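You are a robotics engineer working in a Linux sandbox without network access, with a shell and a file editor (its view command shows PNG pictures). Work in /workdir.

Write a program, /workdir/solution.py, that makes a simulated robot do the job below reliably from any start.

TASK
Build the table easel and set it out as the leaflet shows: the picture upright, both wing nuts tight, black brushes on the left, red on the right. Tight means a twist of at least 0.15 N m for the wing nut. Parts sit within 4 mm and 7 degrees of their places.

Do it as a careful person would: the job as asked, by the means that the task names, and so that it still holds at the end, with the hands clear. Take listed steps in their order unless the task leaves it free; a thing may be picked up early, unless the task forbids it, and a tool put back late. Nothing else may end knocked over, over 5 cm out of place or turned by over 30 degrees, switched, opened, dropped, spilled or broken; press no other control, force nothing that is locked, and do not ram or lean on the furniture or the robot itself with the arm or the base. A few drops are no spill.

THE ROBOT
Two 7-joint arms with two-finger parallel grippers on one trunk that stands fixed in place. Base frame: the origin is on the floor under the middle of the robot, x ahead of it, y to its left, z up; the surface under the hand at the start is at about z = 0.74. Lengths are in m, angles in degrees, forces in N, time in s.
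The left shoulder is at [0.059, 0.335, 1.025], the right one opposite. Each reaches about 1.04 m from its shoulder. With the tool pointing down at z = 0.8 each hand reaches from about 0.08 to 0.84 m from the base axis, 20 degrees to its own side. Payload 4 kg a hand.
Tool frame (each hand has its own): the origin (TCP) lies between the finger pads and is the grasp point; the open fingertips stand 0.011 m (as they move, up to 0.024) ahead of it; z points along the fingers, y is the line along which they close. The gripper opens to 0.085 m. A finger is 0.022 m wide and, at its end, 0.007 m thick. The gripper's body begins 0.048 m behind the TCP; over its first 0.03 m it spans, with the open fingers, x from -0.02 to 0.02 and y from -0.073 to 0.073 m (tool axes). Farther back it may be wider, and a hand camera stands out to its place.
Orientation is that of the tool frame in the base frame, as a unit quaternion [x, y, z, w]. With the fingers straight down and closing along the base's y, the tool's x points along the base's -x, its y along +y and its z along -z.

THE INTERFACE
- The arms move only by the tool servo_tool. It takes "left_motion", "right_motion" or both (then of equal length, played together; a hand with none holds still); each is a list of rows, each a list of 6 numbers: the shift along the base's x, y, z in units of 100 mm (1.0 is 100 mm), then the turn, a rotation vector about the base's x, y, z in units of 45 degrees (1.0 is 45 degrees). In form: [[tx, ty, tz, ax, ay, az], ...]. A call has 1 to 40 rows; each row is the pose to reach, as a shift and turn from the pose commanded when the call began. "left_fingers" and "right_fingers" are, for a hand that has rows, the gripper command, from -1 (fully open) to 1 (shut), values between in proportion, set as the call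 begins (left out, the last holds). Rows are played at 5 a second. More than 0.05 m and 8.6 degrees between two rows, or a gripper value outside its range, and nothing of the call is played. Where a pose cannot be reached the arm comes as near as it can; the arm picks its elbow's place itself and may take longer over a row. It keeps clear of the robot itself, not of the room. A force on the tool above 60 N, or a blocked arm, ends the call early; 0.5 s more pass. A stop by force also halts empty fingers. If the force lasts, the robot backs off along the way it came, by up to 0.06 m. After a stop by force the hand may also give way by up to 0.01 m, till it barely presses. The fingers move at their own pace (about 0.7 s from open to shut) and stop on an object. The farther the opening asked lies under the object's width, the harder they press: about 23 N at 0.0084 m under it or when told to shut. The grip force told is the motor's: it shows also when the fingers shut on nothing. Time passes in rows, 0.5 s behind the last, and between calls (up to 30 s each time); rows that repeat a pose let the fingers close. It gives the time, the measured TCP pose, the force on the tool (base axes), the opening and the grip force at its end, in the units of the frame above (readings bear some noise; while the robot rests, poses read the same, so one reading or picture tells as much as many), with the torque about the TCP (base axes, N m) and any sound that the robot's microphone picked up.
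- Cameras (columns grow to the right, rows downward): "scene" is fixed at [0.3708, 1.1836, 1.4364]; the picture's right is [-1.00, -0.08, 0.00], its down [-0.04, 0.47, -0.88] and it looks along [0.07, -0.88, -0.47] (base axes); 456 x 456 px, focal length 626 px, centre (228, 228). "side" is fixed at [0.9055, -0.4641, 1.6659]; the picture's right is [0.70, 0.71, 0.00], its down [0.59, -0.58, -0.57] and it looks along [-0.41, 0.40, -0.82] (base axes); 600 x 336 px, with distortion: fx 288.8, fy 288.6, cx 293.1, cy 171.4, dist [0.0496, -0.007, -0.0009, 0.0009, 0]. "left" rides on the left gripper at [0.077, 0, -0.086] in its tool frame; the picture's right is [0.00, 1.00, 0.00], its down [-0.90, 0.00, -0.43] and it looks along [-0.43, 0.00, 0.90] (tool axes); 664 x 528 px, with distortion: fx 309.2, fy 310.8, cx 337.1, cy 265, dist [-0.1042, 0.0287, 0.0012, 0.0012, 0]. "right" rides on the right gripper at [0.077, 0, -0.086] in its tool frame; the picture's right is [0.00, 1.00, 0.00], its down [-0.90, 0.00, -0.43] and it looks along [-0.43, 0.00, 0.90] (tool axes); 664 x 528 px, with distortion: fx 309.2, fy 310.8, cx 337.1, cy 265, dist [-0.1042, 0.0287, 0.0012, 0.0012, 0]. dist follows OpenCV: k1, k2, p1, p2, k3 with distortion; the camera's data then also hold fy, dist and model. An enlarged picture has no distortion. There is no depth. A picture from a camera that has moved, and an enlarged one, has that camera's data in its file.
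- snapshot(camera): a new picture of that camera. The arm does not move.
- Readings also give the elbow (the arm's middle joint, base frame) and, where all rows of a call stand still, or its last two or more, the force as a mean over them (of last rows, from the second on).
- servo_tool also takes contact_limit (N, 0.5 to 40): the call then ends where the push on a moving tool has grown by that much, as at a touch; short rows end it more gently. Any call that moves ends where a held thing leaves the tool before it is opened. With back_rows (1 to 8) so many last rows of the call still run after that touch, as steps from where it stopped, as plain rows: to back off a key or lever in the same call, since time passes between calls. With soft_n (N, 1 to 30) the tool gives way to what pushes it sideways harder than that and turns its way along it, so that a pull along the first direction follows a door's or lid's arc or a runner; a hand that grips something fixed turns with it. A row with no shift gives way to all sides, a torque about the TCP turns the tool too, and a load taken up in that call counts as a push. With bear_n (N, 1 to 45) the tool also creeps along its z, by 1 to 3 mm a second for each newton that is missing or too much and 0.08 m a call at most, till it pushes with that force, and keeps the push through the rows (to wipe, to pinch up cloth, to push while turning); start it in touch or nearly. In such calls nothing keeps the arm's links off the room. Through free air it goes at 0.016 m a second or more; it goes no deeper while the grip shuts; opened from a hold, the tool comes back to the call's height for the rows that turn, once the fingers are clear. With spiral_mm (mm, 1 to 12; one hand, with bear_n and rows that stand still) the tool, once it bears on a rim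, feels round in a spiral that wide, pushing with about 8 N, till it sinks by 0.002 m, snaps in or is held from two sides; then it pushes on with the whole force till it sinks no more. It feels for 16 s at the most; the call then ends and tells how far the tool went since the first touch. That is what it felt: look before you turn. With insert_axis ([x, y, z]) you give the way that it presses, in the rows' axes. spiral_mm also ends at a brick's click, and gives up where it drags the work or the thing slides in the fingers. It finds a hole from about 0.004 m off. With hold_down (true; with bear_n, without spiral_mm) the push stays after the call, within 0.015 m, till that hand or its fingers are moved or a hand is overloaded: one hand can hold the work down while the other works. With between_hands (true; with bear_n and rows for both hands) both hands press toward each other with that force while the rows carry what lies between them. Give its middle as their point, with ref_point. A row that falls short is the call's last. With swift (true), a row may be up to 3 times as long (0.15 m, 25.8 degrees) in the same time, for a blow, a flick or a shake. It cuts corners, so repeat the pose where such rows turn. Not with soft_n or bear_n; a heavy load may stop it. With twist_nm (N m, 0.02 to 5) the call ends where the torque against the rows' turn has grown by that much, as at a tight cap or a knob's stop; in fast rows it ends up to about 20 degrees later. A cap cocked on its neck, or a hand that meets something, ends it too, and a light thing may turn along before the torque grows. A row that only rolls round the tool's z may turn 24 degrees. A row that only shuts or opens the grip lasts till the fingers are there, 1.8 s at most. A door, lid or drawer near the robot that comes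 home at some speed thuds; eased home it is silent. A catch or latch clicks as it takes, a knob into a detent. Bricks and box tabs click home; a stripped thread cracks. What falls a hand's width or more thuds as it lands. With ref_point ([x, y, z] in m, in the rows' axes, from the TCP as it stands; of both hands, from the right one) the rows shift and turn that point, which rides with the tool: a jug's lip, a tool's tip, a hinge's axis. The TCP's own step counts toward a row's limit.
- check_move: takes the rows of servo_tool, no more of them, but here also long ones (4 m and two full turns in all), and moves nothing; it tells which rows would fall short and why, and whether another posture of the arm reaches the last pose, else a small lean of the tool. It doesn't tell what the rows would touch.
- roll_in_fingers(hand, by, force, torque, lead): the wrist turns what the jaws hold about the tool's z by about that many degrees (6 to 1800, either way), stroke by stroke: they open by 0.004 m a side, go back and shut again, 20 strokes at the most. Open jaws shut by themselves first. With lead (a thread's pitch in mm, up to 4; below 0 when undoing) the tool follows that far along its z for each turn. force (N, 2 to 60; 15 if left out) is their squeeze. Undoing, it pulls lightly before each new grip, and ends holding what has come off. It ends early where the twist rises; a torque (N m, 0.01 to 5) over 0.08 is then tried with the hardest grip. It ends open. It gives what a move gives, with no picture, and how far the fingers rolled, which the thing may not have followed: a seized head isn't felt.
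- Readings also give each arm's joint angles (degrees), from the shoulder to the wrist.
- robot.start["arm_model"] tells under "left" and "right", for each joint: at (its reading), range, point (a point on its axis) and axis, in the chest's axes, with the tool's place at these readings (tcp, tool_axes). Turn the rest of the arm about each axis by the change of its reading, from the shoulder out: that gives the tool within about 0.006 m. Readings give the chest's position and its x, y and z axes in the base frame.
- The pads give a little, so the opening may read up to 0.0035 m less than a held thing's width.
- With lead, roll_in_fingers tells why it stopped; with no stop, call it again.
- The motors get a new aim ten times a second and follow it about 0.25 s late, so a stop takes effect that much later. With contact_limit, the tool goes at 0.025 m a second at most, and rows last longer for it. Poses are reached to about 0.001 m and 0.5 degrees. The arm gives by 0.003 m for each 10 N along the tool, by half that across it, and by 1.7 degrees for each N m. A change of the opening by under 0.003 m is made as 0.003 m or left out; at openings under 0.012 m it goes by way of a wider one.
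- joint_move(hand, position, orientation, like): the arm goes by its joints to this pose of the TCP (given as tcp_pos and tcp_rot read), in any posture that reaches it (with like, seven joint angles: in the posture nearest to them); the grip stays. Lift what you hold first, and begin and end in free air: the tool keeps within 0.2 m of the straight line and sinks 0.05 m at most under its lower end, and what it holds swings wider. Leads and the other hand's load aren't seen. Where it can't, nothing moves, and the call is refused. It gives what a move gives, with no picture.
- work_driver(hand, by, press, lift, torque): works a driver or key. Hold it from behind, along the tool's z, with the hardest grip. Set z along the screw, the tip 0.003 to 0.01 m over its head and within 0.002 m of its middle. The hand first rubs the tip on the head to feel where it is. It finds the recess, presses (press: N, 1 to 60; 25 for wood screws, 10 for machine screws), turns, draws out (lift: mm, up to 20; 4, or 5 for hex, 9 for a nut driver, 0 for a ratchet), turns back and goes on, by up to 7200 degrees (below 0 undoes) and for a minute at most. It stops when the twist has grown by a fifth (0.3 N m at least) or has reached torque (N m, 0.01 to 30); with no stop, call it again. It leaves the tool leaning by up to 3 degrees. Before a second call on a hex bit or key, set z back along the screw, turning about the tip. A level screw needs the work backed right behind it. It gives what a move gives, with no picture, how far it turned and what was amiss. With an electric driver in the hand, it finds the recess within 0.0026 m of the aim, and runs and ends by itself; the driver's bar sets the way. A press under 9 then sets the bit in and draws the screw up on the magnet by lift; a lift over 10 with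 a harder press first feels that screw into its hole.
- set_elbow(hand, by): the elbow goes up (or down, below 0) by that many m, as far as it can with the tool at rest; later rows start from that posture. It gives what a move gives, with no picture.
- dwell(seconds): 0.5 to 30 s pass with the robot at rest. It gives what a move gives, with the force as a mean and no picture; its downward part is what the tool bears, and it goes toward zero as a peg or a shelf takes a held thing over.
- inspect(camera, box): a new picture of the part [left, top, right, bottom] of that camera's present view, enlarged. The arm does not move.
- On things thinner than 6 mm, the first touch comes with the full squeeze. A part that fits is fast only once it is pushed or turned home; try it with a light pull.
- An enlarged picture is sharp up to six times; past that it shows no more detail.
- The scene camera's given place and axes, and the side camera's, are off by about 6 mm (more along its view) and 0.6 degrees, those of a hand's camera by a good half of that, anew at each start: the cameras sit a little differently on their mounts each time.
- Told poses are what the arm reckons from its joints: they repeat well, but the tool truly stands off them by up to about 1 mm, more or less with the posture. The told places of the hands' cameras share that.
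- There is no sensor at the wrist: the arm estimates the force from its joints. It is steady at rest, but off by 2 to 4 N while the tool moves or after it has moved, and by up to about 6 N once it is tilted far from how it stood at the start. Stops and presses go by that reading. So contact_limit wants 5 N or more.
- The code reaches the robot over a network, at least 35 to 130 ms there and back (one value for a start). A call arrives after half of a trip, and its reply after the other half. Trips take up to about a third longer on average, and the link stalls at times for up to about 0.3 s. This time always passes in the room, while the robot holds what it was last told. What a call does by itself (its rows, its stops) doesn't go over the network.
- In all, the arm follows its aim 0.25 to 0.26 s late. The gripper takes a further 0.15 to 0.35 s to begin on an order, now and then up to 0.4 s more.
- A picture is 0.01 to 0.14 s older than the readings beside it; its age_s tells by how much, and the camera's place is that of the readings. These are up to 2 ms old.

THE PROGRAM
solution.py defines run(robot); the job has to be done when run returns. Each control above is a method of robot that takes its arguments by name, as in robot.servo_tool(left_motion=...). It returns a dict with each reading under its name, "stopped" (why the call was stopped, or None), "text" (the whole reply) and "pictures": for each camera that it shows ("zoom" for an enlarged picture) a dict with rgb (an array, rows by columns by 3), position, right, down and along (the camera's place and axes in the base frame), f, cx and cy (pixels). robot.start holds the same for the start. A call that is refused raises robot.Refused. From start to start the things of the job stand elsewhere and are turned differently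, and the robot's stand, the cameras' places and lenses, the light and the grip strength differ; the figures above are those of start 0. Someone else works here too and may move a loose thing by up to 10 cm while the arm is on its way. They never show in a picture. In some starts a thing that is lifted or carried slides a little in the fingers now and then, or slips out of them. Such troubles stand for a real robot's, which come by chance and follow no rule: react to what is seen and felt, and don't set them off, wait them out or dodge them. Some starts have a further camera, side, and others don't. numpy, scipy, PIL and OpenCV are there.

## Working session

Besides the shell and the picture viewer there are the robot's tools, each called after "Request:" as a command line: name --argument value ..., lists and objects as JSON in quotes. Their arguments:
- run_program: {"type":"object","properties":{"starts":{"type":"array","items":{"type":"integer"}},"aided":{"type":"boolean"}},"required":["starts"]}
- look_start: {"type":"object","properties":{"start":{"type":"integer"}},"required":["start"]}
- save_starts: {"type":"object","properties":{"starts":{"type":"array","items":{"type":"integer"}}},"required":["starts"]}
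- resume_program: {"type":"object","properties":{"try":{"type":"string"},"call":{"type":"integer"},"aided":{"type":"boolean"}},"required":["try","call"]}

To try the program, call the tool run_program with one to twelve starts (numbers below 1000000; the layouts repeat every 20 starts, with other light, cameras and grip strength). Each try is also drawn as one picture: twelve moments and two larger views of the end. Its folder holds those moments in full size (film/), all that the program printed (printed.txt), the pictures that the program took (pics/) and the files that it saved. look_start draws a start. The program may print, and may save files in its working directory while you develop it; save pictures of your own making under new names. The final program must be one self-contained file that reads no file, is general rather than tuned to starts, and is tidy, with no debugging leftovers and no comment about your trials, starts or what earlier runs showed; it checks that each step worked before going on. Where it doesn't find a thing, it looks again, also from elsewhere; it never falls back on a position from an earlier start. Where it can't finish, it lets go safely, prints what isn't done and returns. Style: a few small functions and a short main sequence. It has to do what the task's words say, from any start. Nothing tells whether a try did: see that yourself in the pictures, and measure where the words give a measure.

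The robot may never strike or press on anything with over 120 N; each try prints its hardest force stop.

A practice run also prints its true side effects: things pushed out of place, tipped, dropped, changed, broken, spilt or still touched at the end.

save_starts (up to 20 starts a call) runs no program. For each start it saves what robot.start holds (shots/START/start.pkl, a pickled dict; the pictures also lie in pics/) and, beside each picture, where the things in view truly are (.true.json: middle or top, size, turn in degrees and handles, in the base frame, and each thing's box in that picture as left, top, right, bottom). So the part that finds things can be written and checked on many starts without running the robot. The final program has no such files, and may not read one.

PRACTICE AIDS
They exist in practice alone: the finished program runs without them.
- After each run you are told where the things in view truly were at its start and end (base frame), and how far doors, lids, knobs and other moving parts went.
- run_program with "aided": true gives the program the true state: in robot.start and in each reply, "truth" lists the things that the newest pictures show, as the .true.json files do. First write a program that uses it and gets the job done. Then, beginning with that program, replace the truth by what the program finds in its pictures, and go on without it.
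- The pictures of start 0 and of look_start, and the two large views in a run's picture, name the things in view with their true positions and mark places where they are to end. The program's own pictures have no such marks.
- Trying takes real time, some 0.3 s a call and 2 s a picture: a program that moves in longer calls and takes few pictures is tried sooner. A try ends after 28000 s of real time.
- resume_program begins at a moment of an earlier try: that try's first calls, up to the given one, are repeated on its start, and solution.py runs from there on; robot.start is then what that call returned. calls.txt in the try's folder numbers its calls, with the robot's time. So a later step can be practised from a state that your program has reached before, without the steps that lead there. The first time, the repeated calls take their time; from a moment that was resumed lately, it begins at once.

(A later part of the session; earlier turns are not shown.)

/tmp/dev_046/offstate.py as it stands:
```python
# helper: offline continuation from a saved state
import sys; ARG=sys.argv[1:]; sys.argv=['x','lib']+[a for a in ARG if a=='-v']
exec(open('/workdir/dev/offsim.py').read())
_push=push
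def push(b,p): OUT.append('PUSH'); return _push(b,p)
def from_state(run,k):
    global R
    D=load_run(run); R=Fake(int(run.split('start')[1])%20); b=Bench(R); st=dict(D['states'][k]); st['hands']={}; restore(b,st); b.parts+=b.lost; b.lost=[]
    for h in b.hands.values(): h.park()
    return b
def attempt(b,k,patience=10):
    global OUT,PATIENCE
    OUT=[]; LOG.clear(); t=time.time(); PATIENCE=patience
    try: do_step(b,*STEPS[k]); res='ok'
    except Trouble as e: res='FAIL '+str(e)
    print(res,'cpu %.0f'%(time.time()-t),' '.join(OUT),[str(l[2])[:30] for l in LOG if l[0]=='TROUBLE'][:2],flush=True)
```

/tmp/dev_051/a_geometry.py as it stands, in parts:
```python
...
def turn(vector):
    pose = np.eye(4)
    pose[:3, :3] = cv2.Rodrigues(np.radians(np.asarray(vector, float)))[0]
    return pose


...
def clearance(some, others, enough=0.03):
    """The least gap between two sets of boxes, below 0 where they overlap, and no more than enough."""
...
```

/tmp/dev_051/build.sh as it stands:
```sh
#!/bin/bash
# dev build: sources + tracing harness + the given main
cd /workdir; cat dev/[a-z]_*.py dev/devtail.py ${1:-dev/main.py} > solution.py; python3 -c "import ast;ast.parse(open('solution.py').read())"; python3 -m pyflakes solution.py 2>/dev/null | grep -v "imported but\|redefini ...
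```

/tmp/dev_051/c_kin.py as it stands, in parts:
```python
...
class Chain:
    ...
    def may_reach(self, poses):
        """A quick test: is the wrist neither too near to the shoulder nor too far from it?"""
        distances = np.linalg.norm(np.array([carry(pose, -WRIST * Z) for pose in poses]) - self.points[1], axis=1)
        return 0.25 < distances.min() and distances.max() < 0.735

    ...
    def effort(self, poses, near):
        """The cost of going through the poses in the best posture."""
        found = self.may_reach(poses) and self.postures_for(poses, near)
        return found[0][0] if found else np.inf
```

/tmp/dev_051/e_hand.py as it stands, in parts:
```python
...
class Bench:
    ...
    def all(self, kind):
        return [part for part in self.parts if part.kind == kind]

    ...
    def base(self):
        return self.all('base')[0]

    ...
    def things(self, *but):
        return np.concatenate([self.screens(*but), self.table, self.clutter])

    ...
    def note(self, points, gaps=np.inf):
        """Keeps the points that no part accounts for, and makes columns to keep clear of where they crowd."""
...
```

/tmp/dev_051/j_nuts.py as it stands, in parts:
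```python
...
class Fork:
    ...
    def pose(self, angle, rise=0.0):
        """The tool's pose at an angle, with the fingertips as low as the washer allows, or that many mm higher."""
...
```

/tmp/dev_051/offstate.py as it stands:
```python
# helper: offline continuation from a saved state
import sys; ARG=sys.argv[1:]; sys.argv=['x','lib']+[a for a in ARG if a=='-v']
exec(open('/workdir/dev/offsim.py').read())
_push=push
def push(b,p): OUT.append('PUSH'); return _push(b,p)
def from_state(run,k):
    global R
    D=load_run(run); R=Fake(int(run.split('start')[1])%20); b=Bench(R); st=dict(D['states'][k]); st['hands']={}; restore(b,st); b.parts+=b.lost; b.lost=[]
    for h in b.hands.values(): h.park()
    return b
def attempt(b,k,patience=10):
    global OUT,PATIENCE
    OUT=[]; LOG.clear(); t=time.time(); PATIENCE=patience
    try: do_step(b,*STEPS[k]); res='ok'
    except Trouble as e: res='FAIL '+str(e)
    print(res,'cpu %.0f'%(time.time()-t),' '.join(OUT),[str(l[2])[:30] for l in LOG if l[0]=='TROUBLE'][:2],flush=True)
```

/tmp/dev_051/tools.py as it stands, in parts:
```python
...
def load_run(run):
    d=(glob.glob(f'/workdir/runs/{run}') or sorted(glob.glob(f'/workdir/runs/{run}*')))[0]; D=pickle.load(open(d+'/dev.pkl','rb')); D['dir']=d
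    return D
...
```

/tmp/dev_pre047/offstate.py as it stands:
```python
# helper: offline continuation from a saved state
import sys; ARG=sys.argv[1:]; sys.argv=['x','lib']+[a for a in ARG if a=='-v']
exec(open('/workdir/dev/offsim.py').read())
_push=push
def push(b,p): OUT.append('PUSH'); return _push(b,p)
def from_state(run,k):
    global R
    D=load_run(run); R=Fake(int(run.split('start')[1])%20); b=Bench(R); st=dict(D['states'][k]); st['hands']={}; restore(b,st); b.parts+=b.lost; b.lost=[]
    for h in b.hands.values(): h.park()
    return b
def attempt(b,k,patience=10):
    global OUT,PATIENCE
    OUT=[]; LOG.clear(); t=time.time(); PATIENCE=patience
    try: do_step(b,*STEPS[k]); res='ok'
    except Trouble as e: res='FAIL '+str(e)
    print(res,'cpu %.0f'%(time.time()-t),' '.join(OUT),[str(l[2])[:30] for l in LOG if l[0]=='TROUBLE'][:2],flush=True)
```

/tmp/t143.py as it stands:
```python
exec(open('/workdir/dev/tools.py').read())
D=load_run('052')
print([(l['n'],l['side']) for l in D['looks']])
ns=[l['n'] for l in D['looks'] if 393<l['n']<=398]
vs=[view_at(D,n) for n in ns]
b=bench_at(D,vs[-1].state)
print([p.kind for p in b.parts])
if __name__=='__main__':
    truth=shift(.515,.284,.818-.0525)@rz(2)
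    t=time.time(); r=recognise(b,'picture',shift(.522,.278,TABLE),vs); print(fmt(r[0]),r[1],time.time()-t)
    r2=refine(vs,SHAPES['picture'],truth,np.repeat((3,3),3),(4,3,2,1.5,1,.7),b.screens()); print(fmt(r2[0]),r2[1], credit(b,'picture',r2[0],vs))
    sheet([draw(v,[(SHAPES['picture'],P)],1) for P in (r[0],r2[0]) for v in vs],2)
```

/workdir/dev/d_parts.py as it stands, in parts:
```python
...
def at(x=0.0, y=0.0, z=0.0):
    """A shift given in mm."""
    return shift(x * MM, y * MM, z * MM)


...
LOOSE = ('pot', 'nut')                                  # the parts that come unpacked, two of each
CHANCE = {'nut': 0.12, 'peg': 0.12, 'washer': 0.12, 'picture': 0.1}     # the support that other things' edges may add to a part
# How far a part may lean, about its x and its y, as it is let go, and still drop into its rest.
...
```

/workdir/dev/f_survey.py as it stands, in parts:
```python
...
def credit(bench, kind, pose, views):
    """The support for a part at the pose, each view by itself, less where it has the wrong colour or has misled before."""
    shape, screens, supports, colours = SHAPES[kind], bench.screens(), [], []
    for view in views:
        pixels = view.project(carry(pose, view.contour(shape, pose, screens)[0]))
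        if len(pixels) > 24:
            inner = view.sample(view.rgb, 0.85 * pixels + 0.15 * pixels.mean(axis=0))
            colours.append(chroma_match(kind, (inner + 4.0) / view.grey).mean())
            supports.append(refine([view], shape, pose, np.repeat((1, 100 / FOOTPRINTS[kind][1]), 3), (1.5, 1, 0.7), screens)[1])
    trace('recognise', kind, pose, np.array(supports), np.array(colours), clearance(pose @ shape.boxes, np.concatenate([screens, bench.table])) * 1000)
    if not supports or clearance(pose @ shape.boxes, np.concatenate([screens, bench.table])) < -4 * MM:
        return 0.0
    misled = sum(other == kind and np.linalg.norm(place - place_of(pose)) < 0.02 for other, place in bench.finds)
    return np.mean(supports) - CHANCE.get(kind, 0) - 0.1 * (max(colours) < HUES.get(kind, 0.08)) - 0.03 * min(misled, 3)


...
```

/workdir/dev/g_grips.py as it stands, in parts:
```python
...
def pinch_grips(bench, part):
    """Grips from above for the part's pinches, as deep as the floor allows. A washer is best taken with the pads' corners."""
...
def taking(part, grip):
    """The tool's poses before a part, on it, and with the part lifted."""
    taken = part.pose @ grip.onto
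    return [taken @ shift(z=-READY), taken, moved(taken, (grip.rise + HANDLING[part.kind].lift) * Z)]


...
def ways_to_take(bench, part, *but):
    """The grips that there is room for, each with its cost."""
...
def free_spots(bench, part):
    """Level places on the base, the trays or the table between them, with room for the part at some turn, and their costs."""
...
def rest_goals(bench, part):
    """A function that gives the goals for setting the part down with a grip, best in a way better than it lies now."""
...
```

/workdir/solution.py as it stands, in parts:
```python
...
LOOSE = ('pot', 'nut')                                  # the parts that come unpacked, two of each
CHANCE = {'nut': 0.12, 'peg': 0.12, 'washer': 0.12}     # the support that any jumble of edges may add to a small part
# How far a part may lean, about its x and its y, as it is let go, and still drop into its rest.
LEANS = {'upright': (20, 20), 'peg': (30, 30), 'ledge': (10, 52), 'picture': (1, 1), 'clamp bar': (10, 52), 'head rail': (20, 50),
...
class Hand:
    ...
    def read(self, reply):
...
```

```bash
cd /workdir; python3 - <<'EOF'
p='/workdir/dev/d_parts.py'; s=open(p).read()
s=s.replace("CHANCE = {'nut': 0.12, 'peg': 0.12, 'washer': 0.12, 'picture': 0.1}     # the support that other things' edges may add to a part",
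"CHANCE = {'nut': 0.12, 'peg': 0.12, 'washer': 0.12}     # the support that any jumble of edges may add to a small part\nDOUBT = {**CHANCE, 'picture': 0.1}                      # in a wide search, the slats' edges may pass for the picture's too")
open(p,'w').write(s)
p='/workdir/dev/f_survey.py'; s=open(p).read()
s=s.replace("return np.mean(supports) - CHANCE.get(kind, 0) -","return np.mean(supports) - DOUBT.get(kind, 0) -")
open(p,'w').write(s)
EOF
python3 /tmp/t143.py 2>&1 | grep -v greening | tail -3 | cut -c1-200; (python3 dev/offsim.py 2 5 > /tmp/offsim.txt 2>&1 &) ; bash dev/build.sh dev/main_t.py; md5sum solution.py
```

```text
<515.7 282.8 766.5|-0.0 -0.0 1.8> 0.9 13.961464166641235
[0 0s] recognise picture <515.7 282.8 766.5|-0.0 -0.0 1.8> [1. 1.] [1. 1.] 0.927
<515.7 282.8 766.5|-0.0 -0.0 1.8> 1.0 0.9
4ff0519f74143cd663a9e46f1f5503e9  solution.py
```

Request:
resume_program --try "043_start143" --call 366

```text
start 143: the program ran to its end; ended at 1117 s after 176 calls; force stops 0; side effects: none; picture: runs/054_start143/film.png
truly, at the start (base frame, m): easel base middle [0.477, -0.024, 0.77], turned -89.0 degrees; easel upright middle [0.556, 0.352, 0.859], turned -88.0 degrees; ledge peg middle [0.373, -0.301, 0.761], turned -85.0 degrees; steel washer middle [0.378, -0.401, 0.756], turned -85.0 degrees; blue water pot middle [0.646, -0.299, 0.761], turned 161.0 degrees; easel upright middle [0.56, 0.232, 0.859], turned -88.0 degrees; ledge peg middle [0.378, -0.351, 0.761], turned -85.0 degrees; steel washer middle [0.383, -0.451, 0.756], turned -85.0 degrees; blue water pot middle [0.279, -0.163, 0.761], turned -103.0 degrees; easel ledge middle [0.45, 0.289, 0.757], turned -88.0 degrees; painted landscape block middle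 [0.505, 0.291, 0.798], turned -88.0 degrees; easel clamp bar middle [0.385, 0.287, 0.758], turned -88.0 degrees; easel head rail middle [0.322, 0.285, 0.758], turned -88.0 degrees; four well china palette middle [0.437, -0.371, 0.754], turned -85.0 degrees; black mop paintbrush middle [0.547, -0.286, 0.83], turned -85.0 degrees; black mop paintbrush middle [0.556, -0.385, 0.83], turned -85.0 degrees
truly, at the end (base frame, m): easel base middle [0.479, -0.022, 0.77], turned -90.0 degrees; easel upright middle [0.554, 0.038, 0.875], turned -90.0 degrees; ledge peg middle [0.537, -0.082, 0.816], turned -87.0 degrees; steel washer middle [0.378, -0.401, 0.756], turned -85.0 degrees; blue water pot middle [0.646, -0.299, 0.761], turned 161.0 degrees; easel upright middle [0.554, -0.082, 0.875], turned -90.0 degrees; steel washer middle [0.383, -0.451, 0.756], turned -85.0 degrees; blue water pot middle [0.279, -0.163, 0.761], turned -103.0 degrees; easel ledge middle [0.538, -0.022, 0.834], turned -90.0 degrees; painted landscape block middle [0.535, 0.344, 0.78], turned -66.0 degrees; easel clamp bar middle [0.385, 0.287, 0.758], turned -88.0 degrees; easel head rail middle [0.322, 0.285, 0.758], turned -88.0 degrees; four well china palette middle [0.437, -0.371, 0.754], turned -85.0 degrees; black mop paintbrush middle [0.547, -0.286, 0.83], turned -85.0 degrees; black mop paintbrush middle [0.556, -0.385, 0.83], turned -85.0 degrees; red sable paintbrush middle [0.551, -0.335, 0.826], turned -85.0 degrees
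ROPPED [ 14. -10.   5.]
[378 663s] TROUBLE picture the picture is not where it was
[397 696s] plan picture 0.562 3 left <0.0 4.4 111.3|119.3 -119.3 15.7> <-0.1 0.0 0.9|0.0 -9.0 0.0>
[405 726s] gripped 12 12 [-0.1  1.1 -0.7]
[407 728s] held picture <0.1 -0.0 0.5|0.0 -0.2 -0.1> 1
[411 735s] DROPPED [-10. -30.  10.]
[411 735s] TROUBLE picture the picture is not where it was
[452 820s] plan picture inf 0
[452 820s] plan picture inf 0
[452 820s] plan picture inf 0
[452 820s] plan picture inf 0
[452 820s] plan picture inf 0
[452 820s] plan picture inf 0
[452 820s] plan push 10.1 left 0.043 <557.2 178.3 796.4|126.0 128.6 -0.0> <498.6 306.1 780.2|-12.7 89.4 12.7>
[458 862s] TROUBLE picture the picture is not where it was
[461 867s] plan picture inf 0
[461 867s] plan picture inf 0
[461 867s] plan picture inf 0
[461 867s] plan picture inf 0
[461 867s] plan picture inf 0
[461 867s] plan picture inf 0
[461 867s] plan push 10 left 0.064 <477.6 298.2 792.0|178.3 24.6 -0.0> <524.3 311.3 780.2|-12.5 89.6 12.2>
[467 897s] TROUBLE picture the picture is not where it was
[470 901s] plan picture inf 0
[470 901s] plan picture inf 0
[470 901s] plan picture inf 0
[470 901s] plan picture inf 0
[470 901s] plan picture inf 0
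[470 901s] plan picture inf 0
[470 901s] plan push 9.95 left 0.064 <643.3 344.6 792.0|178.3 24.5 -0.0> <495.5 303.2 779.9|-12.4 89.6 12.2>
[476 930s] TROUBLE picture the picture is not where it was
[479 935s] plan picture inf 0
[479 935s] plan picture inf 0
[479 935s] plan picture inf 0
[479 935s] plan picture inf 0
[479 935s] plan picture inf 0
[479 935s] plan picture inf 0
[479 935s] plan push 10.7 left 0.043 <571.0 232.5 799.0|95.9 126.5 -21.3> <488.2 341.3 779.7|-5.4 90.0 5.1>
[485 964s] TROUBLE picture the picture is not where it was
[488 968s] plan picture inf 0
[488 968s] plan picture inf 0
[488 968s] plan picture inf 0
[488 968s] plan picture inf 0
[488 968s] plan picture inf 0
[488 968s] plan picture inf 0
[488 968s] plan push 9.66 left 0.043 <531.2 438.7 796.4|119.2 134.9 -0.0> <497.4 302.4 780.6|-13.2 89.7 12.1>
[494 1004s] TROUBLE picture the picture is not where it was
[497 1008s] plan picture inf 0
[497 1008s] plan picture inf 0
[497 1008s] plan picture inf 0
[497 1008s] plan picture inf 0
[497 1008s] plan picture inf 0
[497 1008s] plan picture inf 0
[497 1008s] plan push 10.1 left 0.043 <573.8 231.8 799.0|95.7 126.6 -21.2> <492.2 323.8 780.5|-19.8 88.8 19.1>
[503 1038s] TROUBLE picture the picture is not where it was
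[542 1117s] real 510 cpu 222
```

```bash
cd /workdir; cp /tmp/solution_051.py solution.py; cat /tmp/offsim.txt | tail -12 | cut -c1-200; grep -v "greening\|rectangle" runs/054_start143/log.txt | sed -n '1,200p' | grep -n "recognise\|TROUBLE\|push" | cut -c1-170 | head -60; cat /tmp/pt.py
```

```text
2 cpu 65 sim 1160 swing 155 calls 782 pull [-42.  -0.] upr l2.7 upr l1.4 peg r3.9 hold left3.1+6 peg r2.4 hold left1.9+6 led l5.0 pic l0.9 cla l1.8 hea l1.6 was r1.1 was r1.4 nut r8.9 nut r3.5 fork r2
5 cpu 88 sim 1177 swing 157 calls 779 pull [0. 0.] upr l2.5 upr l2.3 peg r5.9 hold left3.0-6 peg r5.4 hold left1.5+6 led l2.3 pic l0.5 cla l5.1 hea l1.9 was r1.0 was r1.5 nut r7.1 nut r2.9 fork l8 for
7:[378 663s] TROUBLE picture the picture is not where it was
11:[397 696s] recognise picture <517.3 280.9 766.7|-0.0 -0.0 0.9> [1. 1.] [1. 1.] 1.12
12:[397 696s] recognise picture <517.3 280.9 766.7|-0.0 -0.0 0.9> [1. 1.] [1. 1.] 1.12
13:[397 696s] recognise picture <517.3 280.9 766.7|-0.0 -0.0 0.9> [1. 1.] [1. 1.] 1.1
14:[397 696s] recognise picture <517.3 280.9 766.7|0.0 -0.0 0.9> [1. 1.] [1. 1.] 1.13
21:[411 735s] TROUBLE picture the picture is not where it was
25:[432 772s] recognise picture <664.6 430.6 752.6|-77.0 76.8 63.6> [0.35 0.32] [1. 1.] -12.9
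26:[432 772s] recognise picture <664.6 434.1 731.7|-62.0 59.4 72.7> [0.27 0.4 ] [1. 1.] -17
27:[432 772s] recognise picture <664.4 434.4 731.3|-60.7 58.2 73.4> [0.27 0.41] [1. 1.] -17.2
28:[432 772s] recognise picture <664.1 431.4 757.6|-80.0 78.0 60.2> [0.36 0.4 ] [1. 1.] -16.3
29:[442 795s] recognise picture <716.4 534.7 736.0|3.4 0.7 0.2> [0.42 0.39] [1. 1.] -8.43
30:[442 795s] recognise picture <717.8 528.6 839.9|0.4 -176.6 -5.2> [0.4  0.39] [1. 1.] -9.49
31:[442 795s] recognise picture <718.1 534.7 736.7|3.4 -0.2 0.1> [0.4  0.39] [1. 1.] -7.62
32:[442 795s] recognise picture <754.4 534.2 736.9|-111.1 -1.5 141.3> [0.58 0.01] [1. 1.] -10.1
33:[452 820s] recognise picture <502.8 270.2 780.2|-1.0 90.1 0.9> [1. 1.] [1. 1.] 1.56
34:[452 820s] recognise picture <502.8 270.2 780.3|-1.0 90.1 0.9> [1. 1.] [1. 1.] 1.59
35:[452 820s] recognise picture <502.8 270.2 780.3|-1.0 90.1 0.9> [1. 1.] [1. 1.] 1.57
36:[452 820s] recognise picture <502.8 270.2 780.3|-0.9 90.1 0.9> [1. 1.] [1. 1.] 1.59
43:[452 820s] plan push 10.1 left 0.043 <557.2 178.3 796.4|126.0 128.6 -0.0> <498.6 306.1 780.2|-12.7 89.4 12.7>
45:[458 862s] TROUBLE picture the picture is not where it was
54:[461 867s] plan push 10 left 0.064 <477.6 298.2 792.0|178.3 24.6 -0.0> <524.3 311.3 780.2|-12.5 89.6 12.2>
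56:[467 897s] TROUBLE picture the picture is not where it was
65:[470 901s] plan push 9.95 left 0.064 <643.3 344.6 792.0|178.3 24.5 -0.0> <495.5 303.2 779.9|-12.4 89.6 12.2>
67:[476 930s] TROUBLE picture the picture is not where it was
76:[479 935s] plan push 10.7 left 0.043 <571.0 232.5 799.0|95.9 126.5 -21.3> <488.2 341.3 779.7|-5.4 90.0 5.1>
78:[485 964s] TROUBLE picture the picture is not where it was
87:[488 968s] plan push 9.66 left 0.043 <531.2 438.7 796.4|119.2 134.9 -0.0> <497.4 302.4 780.6|-13.2 89.7 12.1>
89:[494 1004s] TROUBLE picture the picture is not where it was
98:[497 1008s] plan push 10.1 left 0.043 <573.8 231.8 799.0|95.7 126.6 -21.2> <492.2 323.8 780.5|-19.8 88.8 19.1>
100:[503 1038s] TROUBLE picture the picture is not where it was
104:[527 1081s] recognise picture <678.3 432.9 743.4|-69.8 69.1 68.5> [0.34 0.43] [1. 1.] -4.34
105:[527 1081s] recognise picture <678.4 432.9 743.4|-69.7 69.1 68.7> [0.34 0.44] [1. 1.] -3.88
106:[527 1081s] recognise picture <682.5 434.7 733.1|-66.6 66.9 71.0> [0.36 0.48] [1. 1.] -13.1
107:[527 1081s] recognise picture <682.5 434.7 733.2|-66.6 66.8 71.0> [0.34 0.48] [1. 1.] -13
108:[532 1093s] recognise picture <646.9 490.5 742.2|3.6 -6.5 -91.9> [0.42 0.4 ] [1. 1.] -6.22
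109:[532 1093s] recognise picture <648.2 490.5 742.2|1.5 -4.1 -91.1> [0.29 0.42] [1. 1.] -2.6
110:[532 1093s] recognise picture <650.1 490.6 741.7|-0.7 -1.4 -90.2> [0.28 0.4 ] [1. 1.] 0.995
111:[532 1093s] recognise picture <635.8 488.2 746.8|-11.8 -20.1 -91.4> [0.3  0.35] [1. 1.] -2.37
112:[542 1117s] recognise picture <488.2 321.3 772.3|-20.2 79.6 17.2> [1. 1.] [1. 1.] 0.79
113:[542 1117s] recognise picture <488.2 321.3 772.4|-20.2 79.7 17.2> [1. 1.] [1. 1.] 0.858
114:[542 1117s] recognise picture <488.2 321.3 772.5|-20.3 79.7 17.2> [1. 1.] [1. 1.] 0.916
115:[542 1117s] recognise picture <488.3 321.3 772.3|-20.2 79.6 17.2> [1. 1.] [1. 1.] 0.804
import sys; A=sys.argv[1:]; sys.argv=['x','lib']
exec(open('/workdir/dev/offstate.py').read())
for P in (at(533.7,350.8,781.9)@turn([-3.6,90.5,2.8]),at(533.7,335.8,778.9)@rz(4)@ry(90), at(533.7,370.8,778.9)@rz(-8)@ry(90), at(530,350,771)@rz(4)@ry(-100)):
    b=from_state('038_start121',363)
    p=b.all('picture')[0]; p.pose=p.lay=P; b.note(b.strays,b.gaps); print('clear',clearance(p.boxes,b.things(p))*1000)
    attempt(b,5,5)
    for l in LOG:
        if l[0] in('plan','TROUBLE') and l[2]!=np.inf: print('   ',*[fmt(v) for v in l])
```

View /workdir/runs/054_start143/film.png

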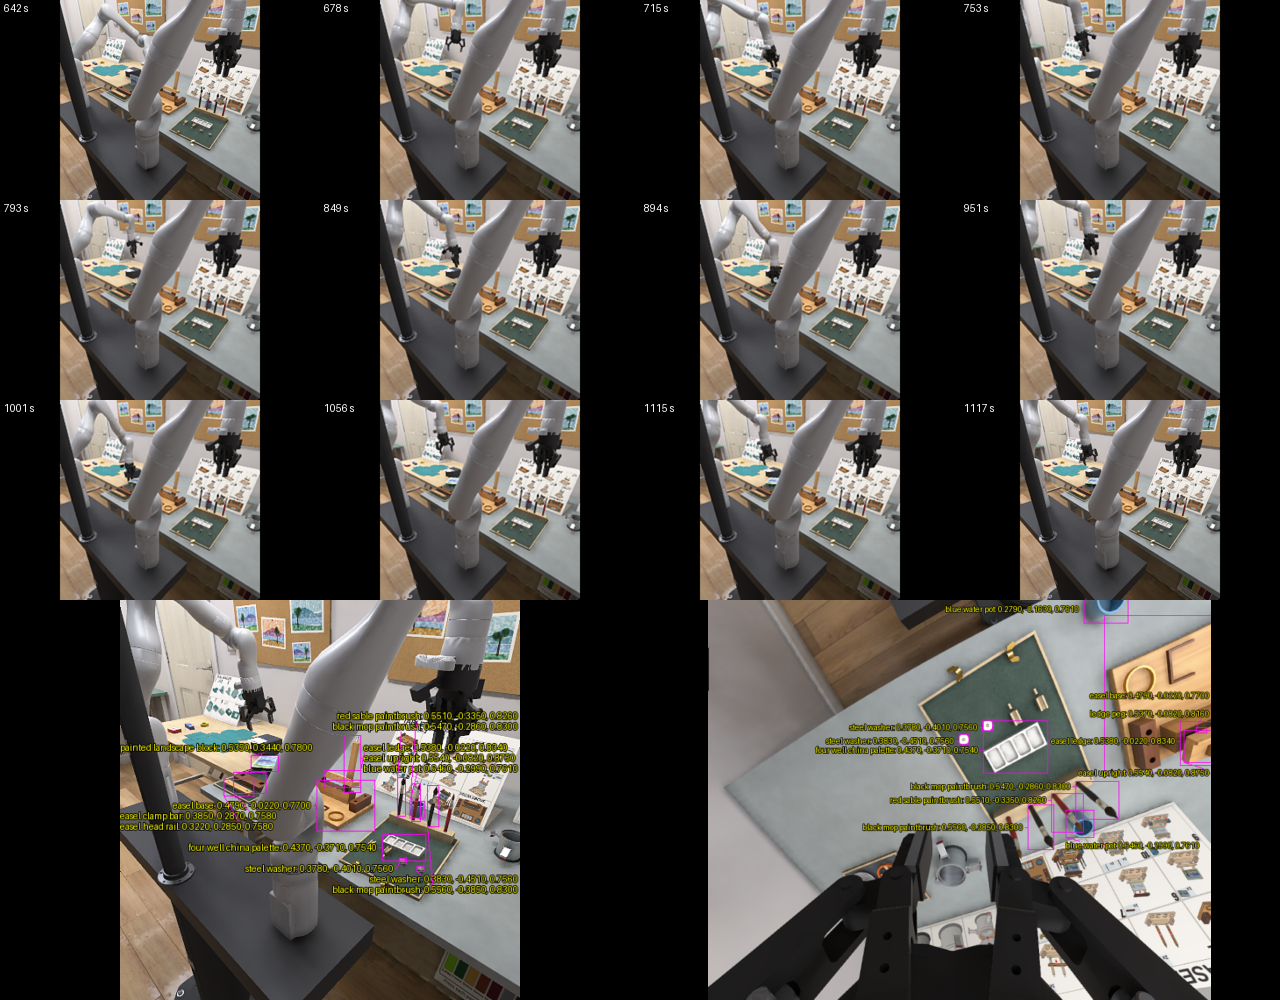

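```bash
cd /workdir; sed -n 128,300p dev/g_grips.py; cat dev/offstate.py | head -50; sed -n 50,70p dev/k_job.py
```

```text
def pinch_grips(bench, part):
    """Grips from above for the part's pinches, as deep as the floor allows. A washer is best taken with the pads' corners."""
    if part.kind == 'picture':
        lying = abs(part.pose[2, 0]) > 0.7
        return [grip for grip in EDGE_GRIPS if (part.pose @ grip.onto)[2, 2] < -0.1 and (lying or not grip.rise)]
    grips = []
    for middle, axis, width, cost in pinches_of(part):
        frame = shift(*middle)
        frame[:3, 1:3] = np.c_[axis, unit(Z - axis[2] * axis)]
        frame[:3, 0] = np.cross(frame[:3, 1], frame[:3, 2])
        height = (middle[2] - bench.floor(middle[None], part)[0]) / MM - 0.5 - abs(axis[2]) * (width / 2 + 12.5)
        tilts = (0, 20) if cost else (0, 15, 30) if part.kind == 'nut' else (0, 15, 30, 45, 58)
        flaws = {tilt: ((abs(tilt) - 45) / 30 if part.kind == 'washer' else tilt / max(tilts)) ** 2
                 for tilt in {*tilts, *np.negative(tilts)}}
        grips += [Grip(inv(part.pose) @ frame @ rz(yaw), tilt, width, under, cost + 2.5 + flaw - under / 15,
                       6 if cost else 10, grounded=under == height, blind=cost > 0)
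                  for yaw in (0, 180) for tilt, flaw in flaws.items()
                  for under in min(12, height) - np.array([0, 2, 4.5]) if under == height or under > 2.5]
    return grips


def crowding(poses, opening, obstacles):
    """A cost for how near to things the gripper comes on its way through the poses."""
    gripper, poses = gripper_boxes(round(opening, 3)), np.array(path_through(poses, 0.025))[:, None]
    tips = clearance((poses @ gripper[TIPS]).reshape(-1, 4, 4), obstacles, 0.004)
    body = clearance((poses @ np.delete(gripper, TIPS, axis=0)).reshape(-1, 4, 4), obstacles, 0.015) if tips > 0.3 * MM else 0
    return np.inf if body < 2 * MM else (0.004 - tips) * 100 + (0.015 - body) * 80


def taking(part, grip):
    """The tool's poses before a part, on it, and with the part lifted."""
    taken = part.pose @ grip.onto
    return [taken @ shift(z=-READY), taken, moved(taken, (grip.rise + HANDLING[part.kind].lift) * Z)]


def placing(goal, grip):
    """The tool's poses with a part before its goal, in it, and after it has been let go."""
    placed = [goal.short(goal.drop) @ rz(-angle) @ grip.pose for angle in range(0, goal.twist + 1, 30)]
    return [goal.short(goal.depth + goal.hover) @ grip.pose, *placed, placed[-1] @ shift(z=-0.04)]


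def ways_to_take(bench, part, *but):
    """The grips that there is room for, each with its cost."""
    things, found = bench.things(part, *but), []
    for grip in HANDLING[part.kind].grips * bool(part.pose[2, 2] > 0.9) + pinch_grips(bench, part):
        poses = taking(part, grip)
        if clearance(grip.pose @ gripper_boxes(round(grip.width, 3))[10:], part.shape.boxes) > 2 * MM:
            cost = grip.cost + crowding(poses[1:], grip.width, things)
            cost += np.isfinite(cost) and crowding(poses[:2], grip.open, things)
            found.append((cost + 2.5 * sum(apart(grip.pose, other)[1] < 17 for other in part.failed), grip))
    return [(cost, grip) for cost, grip in found if np.isfinite(cost)]


def seat_goals(part, seat):
    """A function that gives the part's goals in its seat for a grip."""
    how = HANDLING[part.kind]
    goals = [how.goal(seat, turned) for turned in how.turns]
    for goal in goals:
        goal.cost = apart(goal.pose, part.pose)[1] / 150

    def goals_for(grip):
        by_barrel = abs(grip.pose[0, 1]) > 0.95 and grip.pose[2, 2] < -0.6 and grip.width < 16 * MM
        return goals if not grip.blind and (by_barrel or part.kind != 'nut') else []
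    return goals_for


def ways_to_hold(hand, busy, tries):
    """How the hand can take an upright by its screw, clear of the other's poses: cost, upright and grip, the best first."""
    others, options = np.concatenate([pose @ gripper_boxes(0.025) for pose in busy]), []
    for upright in hand.bench.all('upright'):
        things = hand.bench.things(upright)
        for yaw, tilt in itertools.product(ROUND, (-55, -40, -25, -8, 8, 25, 40, 55)):
            grip = at(z=205) @ rz(yaw) @ pointing(0, tilt) @ at(-8 * np.sign(tilt), 0, -finger_tip(0.006))
            poses = [upright.pose @ at(z=55) @ grip, upright.pose @ grip]
            gap = hand.chain.may_reach(poses) and min(clearance(pose @ gripper_boxes(0.024), others, 0.05) for pose in poses)
            if gap > 0.02:
                options.append((crowding(poses, 0.024, things) + (0.05 - gap) * 40 + abs(tilt) / 30, upright, grip, poses))
    options = [(cost + hand.chain.effort(poses, hand.joints), upright, grip)
               for cost, upright, grip, poses in sorted(options, key=lambda option: option[0])[:tries]]
    return sorted([option for option in options if np.isfinite(option[0])], key=lambda option: option[0])


def plan_seat(bench, part, seat, holder=None):
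    """Like plan, for putting the part in the seat. A peg has to leave the other hand room to hold the easel."""
    def holding(hand, grip, goal):
        ways = ways_to_hold(hand.other, placing(goal, grip), 12)
        return ways[0][0] / 2 + 1 / len(ways) if ways else np.inf
    return plan(bench, part, seat_goals(part, seat), holder, holding if part.kind == 'peg' else None)


def free_spots(bench, part):
    """Level places on the base, the trays or the table between them, with room for the part at some turn, and their costs."""
    lying = np.concatenate([corners_of(other.boxes[:1]) for other in bench.parts if other.kind in (*PACKED, 'base')])
    low, high = lying.min(axis=0) + 0.04, lying.max(axis=0) + (0.1, -0.04, 0)
    width, length = np.array(FOOTPRINTS[part.kind]) * MM / 2 + 0.008
    width = 0.024 if part.kind == 'picture' else width + 0.012 * (length > 0.04)
    patch = np.array([(x, y, 0) for x in np.linspace(-width, width, 5)
                      for y in np.linspace(-length, length, 5 + int(length / 0.004))])
    frames = [shift(x, y, TABLE) @ rz(yaw) for x in np.arange(low[0], high[0], 0.015) for y in np.arange(low[1], high[1], 0.015)
              for yaw in ((0,) if length < 0.04 else (0, 90))]
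    floors = bench.floor(np.concatenate([carry(frame, patch) for frame in frames]), part).reshape(len(frames), -1)
    spots = [moved(frame, (floor[0] - TABLE) * Z) for frame, floor in zip(frames, floors)
             if np.ptp(floor) < 2 * MM and floor[0] < TABLE + 0.02]
    room, things = shift(z=0.054) @ np.diag([width, length, 0.05, 1]), bench.things(part)
    places = np.array([place_of(spot) for spot in spots]).reshape(-1, 3)
    costs = 3 * np.linalg.norm(places - (0.46, (part.middle[1] + bench.base.pose[1, 3]) / 2, TABLE), axis=1)
    costs += 15 * np.maximum(0, 0.11 - distance_to(things, places + 0.13 * Z))
    costs += 60 * np.maximum(0, width + 0.028 * (length < 0.04) - bench.distances(places + 0.008 * Z))
    found = []
    for index in np.argsort(costs):
        if len(found) < 14 and all(apart(spots[index], other)[0] > 0.075 for other, _ in found):
            found += [(spots[index], costs[index] - costs.min())] * bool(clearance((spots[index] @ room)[None], things) > 0)
    return found


def rest_goals(bench, part):
    """A function that gives the goals for setting the part down with a grip, best in a way better than it lies now."""
    spots, rests = free_spots(bench, part), RESTS[part.kind]
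    likeness = [rest[2, :3] @ part.pose[2, :3] for rest in rests]
    same, now = np.argmax(np.minimum(likeness, 0.7)), np.argmax(likeness)
    yaws = range(0, 360, 30 if FOOTPRINTS[part.kind][1] < 64 else 180)

    def goals(grip, ranks=None):
        found = []
        for rank, rest in enumerate(rests[:ranks]):
            down = (rest @ grip.pose)[:3, 2]
            tilt = np.degrees(np.arccos(np.clip(-down[2], -1, 1)))
            axis, leans = unit(np.cross(down, -Z) + 1e-9), LEANS[part.kind] if rank == 0 else min(LEANS[part.kind])
            lean = np.clip(tilt - 40, 0, 1 / np.linalg.norm(axis[:2] / leans))
            pose = turn(axis * lean) @ rest
            lowest = [corners_of(boxes)[:, 2].min() for boxes in (
                pose @ part.shape.boxes, pose @ grip.pose @ gripper_boxes(round(grip.open, 3))[TIPS])]
            rise = max(lean / 25 * MM - lowest[0], 0.002 - lowest[1]) if lean else max(0, 0.0005 - lowest[1])
            if tilt - lean < (92 if part.kind == 'picture' else 68) and rise + lowest[0] < 0.013 and (rank == now or not grip.blind):
                cost = rank + 4 * (rank >= same) + (tilt - lean) / 60 + (rise + lowest[0]) * 100
                found += [Goal(spot @ rz(yaw) @ shift(z=rise) @ pose, cost=cost + more, turned=spot @ rz(yaw) @ rest)
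                          for spot, more in spots for yaw in yaws]
        return found
    return goals


def plan_rest(bench, part, seat, holder):
    """Like plan, for setting the part down so that it can go to the seat, if any, at once or after one more move."""
    goals_for, known = rest_goals(bench, part), {}

    def outlook(hand, grip, goal):
        if goal.turned.tobytes() not in known and len(known) < 20:
            now, part.pose = part.pose, goal.turned
            cost = plan_seat(bench, part, seat)[0]
            if not np.isfinite(cost) and goal.turned[2, :3] @ RESTS[part.kind][0][2, :3] < 0.9:
                cost = 3 + plan(bench, part, lambda grip: goals_for(grip, 1))[0]
            known[goal.turned.tobytes()], part.pose = np.clip(cost / 2 - 3, 0, 7), now
        return known.get(goal.turned.tobytes(), 7)
    return plan(bench, part, goals_for, holder, None if seat is None else outlook)


def plan_release(bench, hand):
    """Like plan, for setting the load down just as it is held."""
    part = hand.load
    foot = shift(*part.middle[:2], corners_of(np.concatenate([part.boxes, hand.boxes()]))[:, 2].min() - 2 * MM)
    goals = [Goal(spot @ rz(yaw) @ inv(foot) @ part.pose) for spot, _ in free_spots(bench, part) for yaw in range(0, 360, 90)]
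    return plan(bench, part, lambda grip: goals, hand)


def pushing(part, frame, changes):
    """Ways to push a part along the frame's x through the changes: cost, opening and the tool's poses from before it on."""
    spread = round(np.clip(np.ptp(carry(inv(frame), corners_of(part.boxes))[:, 1]) / 2 - 0.01, 0, 0.07), 3)
    bent = apart(changes[0], changes[-1])[1] > 1
    openings = {spread, 0} if (spread > 0.04 or not bent) and part.kind != 'washer' else ()
    for opening, yaw, tilt in itertools.product(openings, (0, 180), (0, 25, -25, 45, -45)):
        gripper, touch = gripper_boxes(opening), frame @ pointing(yaw, tilt)
# helper: offline continuation from a saved state
import sys; ARG=sys.argv[1:]; sys.argv=['x','lib']+[a for a in ARG if a=='-v']
exec(open('/workdir/dev/offsim.py').read())
_push=push
def push(b,p): OUT.append('PUSH'); return _push(b,p)
def from_state(run,k):
    global R
    D=load_run(run); R=Fake(int(run.split('start')[1])%20); b=Bench(R); st=dict(D['states'][k]); st['hands']={}; restore(b,st); b.parts+=b.lost; b.lost=[]
    for h in b.hands.values(): h.park()
    return b
def attempt(b,k,patience=10):
    global OUT,PATIENCE
    OUT=[]; LOG.clear(); t=time.time(); PATIENCE=patience
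    try: do_step(b,*STEPS[k]); res='ok'
    except Trouble as e: res='FAIL '+str(e)
    print(res,'cpu %.0f'%(time.time()-t),' '.join(OUT),[str(l[2])[:30] for l in LOG if l[0]=='TROUBLE'][:2],flush=True)
            if part.kind == 'washer':
                tamp(bench, home)
            if is_at_seat(bench, part):
                return
    part.pose, part.seat, enough = part.lay, None, PLAIN + CHANCE.get(part.kind, 0)
    if np.linalg.norm((part.middle - last)[:2]) < 0.06:
        if see_lying(bench, part, view_of(bench, part)) > enough or follow_tray(bench, part):
            return
    bench.parts.remove(part)
    near, support = np.array([*last[:2], TABLE]), 0
    if FOOTPRINTS[part.kind][1] < 100:
        with contextlib.suppress(Trouble):
            pose, support = examine(bench, part.kind, shift(*near))
    part.pose = pose if support > PLAIN else find(bench, part.kind, near)
    part.lay, part.failed = part.pose, part.failed * bool(apart(part.pose, part.lay)[0] < 0.01)
    bench.add(part)


def in_the_way(bench, part, seat):
    """A loose pot or nut without which the part could go to the seat, or None."""
    for other in [other for other in bench.parts if other.kind in LOOSE and other.seat is None and other is not part]:
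```

```bash
cd /workdir; grep -n "^def plan(" -A30 dev/g_grips.py; cat > /tmp/pt2.py <<'EOF'
import sys; A=sys.argv[1:]; sys.argv=['x','lib']
exec(open('/workdir/dev/offstate.py').read())
D=load_run('054_start143'); print(sorted(D['states']))
k=min(k for k in D['states'] if k>=452)
b=from_state('054_start143',k)
p=b.all('picture')[0]; p.pose=p.lay=at(502.8,270.2,780.2)@turn([-1.0,90.1,0.9]); p.failed=[]; b.note(b.strays,b.gaps)
print('clear',clearance(p.boxes,b.things(p))*1000, fmt(b.all('wood tray')[0].pose), fmt(b.base.pose))
G=pinch_grips(b,p); W=ways_to_take(b,p); print(len(G),len(W))
for c,g in sorted(W,key=lambda w:w[0])[:40]:
    print(round(c,2),fmt(g.pose),round(g.rise*1000),np.round((p.pose@g.onto)[:3,2],2),[ (s,h.chain.may_reach(taking(p,g)),round(float(h.chain.effort(taking(p,g),h.joints)),1)) for s,h in b.hands.items()], len(rest_goals(b,p)(g)))
print([fmt(s) for s,c in free_spots(b,p)])
EOF
python3 /tmp/pt2.py 2>&1 | cut -c1-260 | tail -45
```

```text
352:def plan(bench, part, goals_for, holder=None, outlook=None):
353-    """The best hand, grip and goal for moving the part, after their cost. The holder, if any, keeps its grip."""
354-    things, options = bench.things(part), []
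355-    for hand in bench.hands.values():
356-        hand.chain.avoid, hand.chain.tops = hand.other.chain.column, bench.tops(part)
357-    for cost, grip in [(0, holder.grip)] if holder else ways_to_take(bench, part):
358-        for hand in [holder] if holder else bench.hands.values():
359-            across = max(0, (bench.base.pose[1, 3] - part.pose[1, 3]) * SIDES[hand.side]) * 6
360-            if holder or hand.chain.may_reach(taking(part, grip)):
361-                options += [(cost + goal.cost + across, hand, grip, goal) for goal in goals_for(grip)]
362-    to_take = functools.cache(lambda hand, grip: hand.chain.effort(taking(part, grip), hand.joints))
363-    best, tries = (np.inf, None, None, None), 0
364-    for cost, hand, grip, goal in sorted(options, key=lambda option: option[0]):
365-        if cost >= best[0] - 0.2 or tries > (25 if best[0] - cost < 2 else 100):
366-            break
367-        last = placing(goal, grip)
368-        if hand.chain.may_reach(last) and (holder or cost + to_take(hand, grip) < best[0]):
369-            cost += crowding(last, grip.width + 8 * MM, things)
370-            if cost < best[0] - 0.2:
371-                effort = hand.chain.effort(([] if holder else taking(part, grip)) + last, hand.joints)
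372-                if not holder and effort > to_take(hand, grip) + 3:
373-                    effort = min(effort, to_take(hand, grip) + hand.chain.effort(last, hand.joints) + 1.5)
374-                cost += effort
375-                cost += outlook(hand, grip, goal) if outlook and cost < best[0] else 0
376-                best, tries = min(best, (cost, hand, grip, goal), key=lambda option: option[0]), tries + 1
377-    trace('plan' if 'outlook' not in (sys._getframe(1).f_code.co_name, sys._getframe(2).f_code.co_name) else '    later', part.kind, best[0], tries, *((best[1].side, best[2].pose, best[3].turned) if best[1] else ()))
378-    return best
[77, 95, 111, 128, 146, 170, 228, 246, 265, 319, 342, 366, 378, 411, 458, 467, 476, 485, 494, 503]
clear 1.4603815910559197 <450.9 287.9 740.0|-0.0 0.0 1.7> <479.9 -23.1 740.0|0.0 -0.1 -0.0>
270 42
4.71 <0.0 -40.0 111.3|127.3 127.3 -0.0> 61 [-0.9  -0.02 -0.44] [('right', np.False_, inf), ('left', np.False_, inf)] 28
4.71 <0.0 -40.0 111.3|-127.3 127.3 0.0> 61 [-0.9  -0.02 -0.44] [('right', np.False_, inf), ('left', np.False_, inf)] 28
4.72 <0.0 -0.0 111.3|127.3 127.3 -0.0> 61 [-0.9  -0.02 -0.44] [('right', np.False_, inf), ('left', np.False_, inf)] 28
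4.72 <0.0 0.0 111.3|-127.3 127.3 0.0> 61 [-0.9  -0.02 -0.44] [('right', np.False_, inf), ('left', np.False_, inf)] 28
4.72 <0.0 40.0 111.3|127.3 127.3 -0.0> 61 [-0.9  -0.02 -0.44] [('right', np.False_, inf), ('left', np.False_, inf)] 28
4.72 <0.0 40.0 111.3|-127.3 127.3 0.0> 61 [-0.9  -0.02 -0.44] [('right', np.False_, inf), ('left', np.False_, inf)] 28
5.03 <0.0 -0.0 111.3|127.3 127.3 -0.0> 86 [-0.79 -0.02 -0.61] [('right', np.False_, inf), ('left', np.False_, inf)] 28
5.03 <0.0 0.0 111.3|-127.3 127.3 0.0> 86 [-0.79 -0.02 -0.61] [('right', np.False_, inf), ('left', np.False_, inf)] 28
5.03 <0.0 -40.0 111.3|127.3 127.3 -0.0> 86 [-0.79 -0.02 -0.61] [('right', np.False_, inf), ('left', np.False_, inf)] 28
5.03 <0.0 -40.0 111.3|-127.3 127.3 0.0> 86 [-0.79 -0.02 -0.61] [('right', np.False_, inf), ('left', np.False_, inf)] 28
5.03 <0.0 40.0 111.3|127.3 127.3 -0.0> 86 [-0.79 -0.02 -0.61] [('right', np.False_, inf), ('left', np.False_, inf)] 28
5.03 <0.0 40.0 111.3|-127.3 127.3 0.0> 86 [-0.79 -0.02 -0.61] [('right', np.False_, inf), ('left', np.False_, inf)] 28
5.34 <0.0 -7.8 113.7|-113.4 -113.4 -25.1> 86 [-0.72  0.41 -0.56] [('right', np.False_, inf), ('left', np.False_, inf)] 28
5.34 <-0.0 7.8 113.7|113.4 113.4 -25.1> 86 [-0.71 -0.44 -0.56] [('right', np.False_, inf), ('left', np.False_, inf)] 28
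5.34 <0.0 7.8 113.7|113.4 -113.4 25.1> 86 [-0.71 -0.44 -0.56] [('right', np.False_, inf), ('left', np.False_, inf)] 28
5.34 <-0.0 -7.8 113.7|-113.4 113.4 25.1> 86 [-0.72  0.41 -0.56] [('right', np.False_, inf), ('left', np.False_, inf)] 28
5.34 <0.0 -47.8 113.7|-113.4 -113.4 -25.1> 86 [-0.72  0.41 -0.56] [('right', np.False_, inf), ('left', np.False_, inf)] 28
5.34 <-0.0 -32.2 113.7|113.4 113.4 -25.1> 86 [-0.71 -0.44 -0.56] [('right', np.False_, inf), ('left', np.False_, inf)] 28
5.34 <0.0 -32.2 113.7|113.4 -113.4 25.1> 86 [-0.71 -0.44 -0.56] [('right', np.False_, inf), ('left', np.False_, inf)] 28
5.34 <-0.0 -47.8 113.7|-113.4 113.4 25.1> 86 [-0.72  0.41 -0.56] [('right', np.False_, inf), ('left', np.False_, inf)] 28
5.34 <0.0 32.2 113.7|-113.4 -113.4 -25.1> 86 [-0.72  0.41 -0.56] [('right', np.False_, inf), ('left', np.False_, inf)] 28
5.34 <0.0 47.8 113.7|113.4 -113.4 25.1> 86 [-0.71 -0.44 -0.56] [('right', np.False_, inf), ('left', np.False_, inf)] 28
5.34 <-0.0 32.2 113.7|-113.4 113.4 25.1> 86 [-0.72  0.41 -0.56] [('right', np.False_, inf), ('left', np.False_, inf)] 28
5.52 <-0.0 47.8 113.7|113.4 113.4 -25.1> 86 [-0.71 -0.44 -0.56] [('right', np.False_, inf), ('left', np.False_, inf)] 28
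5.61 <0.0 -47.8 113.7|-113.4 -113.4 -25.1> 61 [-0.82  0.4  -0.4 ] [('right', np.False_, inf), ('left', np.False_, inf)] 28
5.61 <-0.0 -47.8 113.7|-113.4 113.4 25.1> 61 [-0.82  0.4  -0.4 ] [('right', np.False_, inf), ('left', np.False_, inf)] 28
5.61 <0.0 -7.8 113.7|-113.4 -113.4 -25.1> 61 [-0.82  0.4  -0.4 ] [('right', np.False_, inf), ('left', np.False_, inf)] 28
5.61 <-0.0 -7.8 113.7|-113.4 113.4 25.1> 61 [-0.82  0.4  -0.4 ] [('right', np.False_, inf), ('left', np.False_, inf)] 28
5.62 <0.0 32.2 113.7|-113.4 -113.4 -25.1> 61 [-0.82  0.4  -0.4 ] [('right', np.False_, inf), ('left', np.False_, inf)] 28
5.62 <-0.0 32.2 113.7|-113.4 113.4 25.1> 61 [-0.82  0.4  -0.4 ] [('right', np.False_, inf), ('left', np.False_, inf)] 28
5.62 <-0.0 -32.2 113.7|113.4 113.4 -25.1> 61 [-0.81 -0.44 -0.4 ] [('right', np.False_, inf), ('left', np.False_, inf)] 28
5.62 <0.0 -32.2 113.7|113.4 -113.4 25.1> 61 [-0.81 -0.44 -0.4 ] [('right', np.False_, inf), ('left', np.False_, inf)] 28
5.63 <-0.0 7.8 113.7|113.4 113.4 -25.1> 61 [-0.81 -0.44 -0.4 ] [('right', np.False_, inf), ('left', np.False_, inf)] 28
5.63 <0.0 7.8 113.7|113.4 -113.4 25.1> 61 [-0.81 -0.44 -0.4 ] [('right', np.False_, inf), ('left', np.False_, inf)] 28
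5.64 <0.0 47.8 113.7|113.4 -113.4 25.1> 61 [-0.81 -0.44 -0.4 ] [('right', np.False_, inf), ('left', np.False_, inf)] 28
6.29 <0.0 -9.4 112.0|-100.8 -100.8 -41.8> 86 [-0.57  0.69 -0.44] [('right', np.False_, inf), ('left', np.False_, inf)] 28
6.29 <-0.0 -9.4 112.0|-100.8 100.8 41.8> 86 [-0.57  0.69 -0.44] [('right', np.False_, inf), ('left', np.False_, inf)] 28
6.29 <-0.0 -30.6 112.0|100.8 100.8 -41.8> 86 [-0.54 -0.72 -0.43] [('right', np.False_, inf), ('left', np.False_, inf)] 28
6.29 <0.0 -30.6 112.0|100.8 -100.8 41.8> 86 [-0.54 -0.72 -0.43] [('right', np.False_, inf), ('left', np.False_, inf)] 28
6.29 <0.0 30.6 112.0|-100.8 -100.8 -41.8> 86 [-0.57  0.69 -0.44] [('right', np.False_, inf), ('left', np.False_, inf)] 28
['<341.8 79.3 740.0|0.0 0.0 0.0>', '<461.8 274.3 746.0|0.0 0.0 0.0>', '<341.8 4.3 740.0|0.0 0.0 0.0>', '<626.8 184.3 740.0|0.0 0.0 0.0>', '<656.8 109.3 740.0|0.0 0.0 0.0>', '<626.8 259.3 740.0|0.0 0.0 0.0>', '<341.8 -70.7 740.0|0.0 0.0 0.0>', '<686.8 34.3 740.
```

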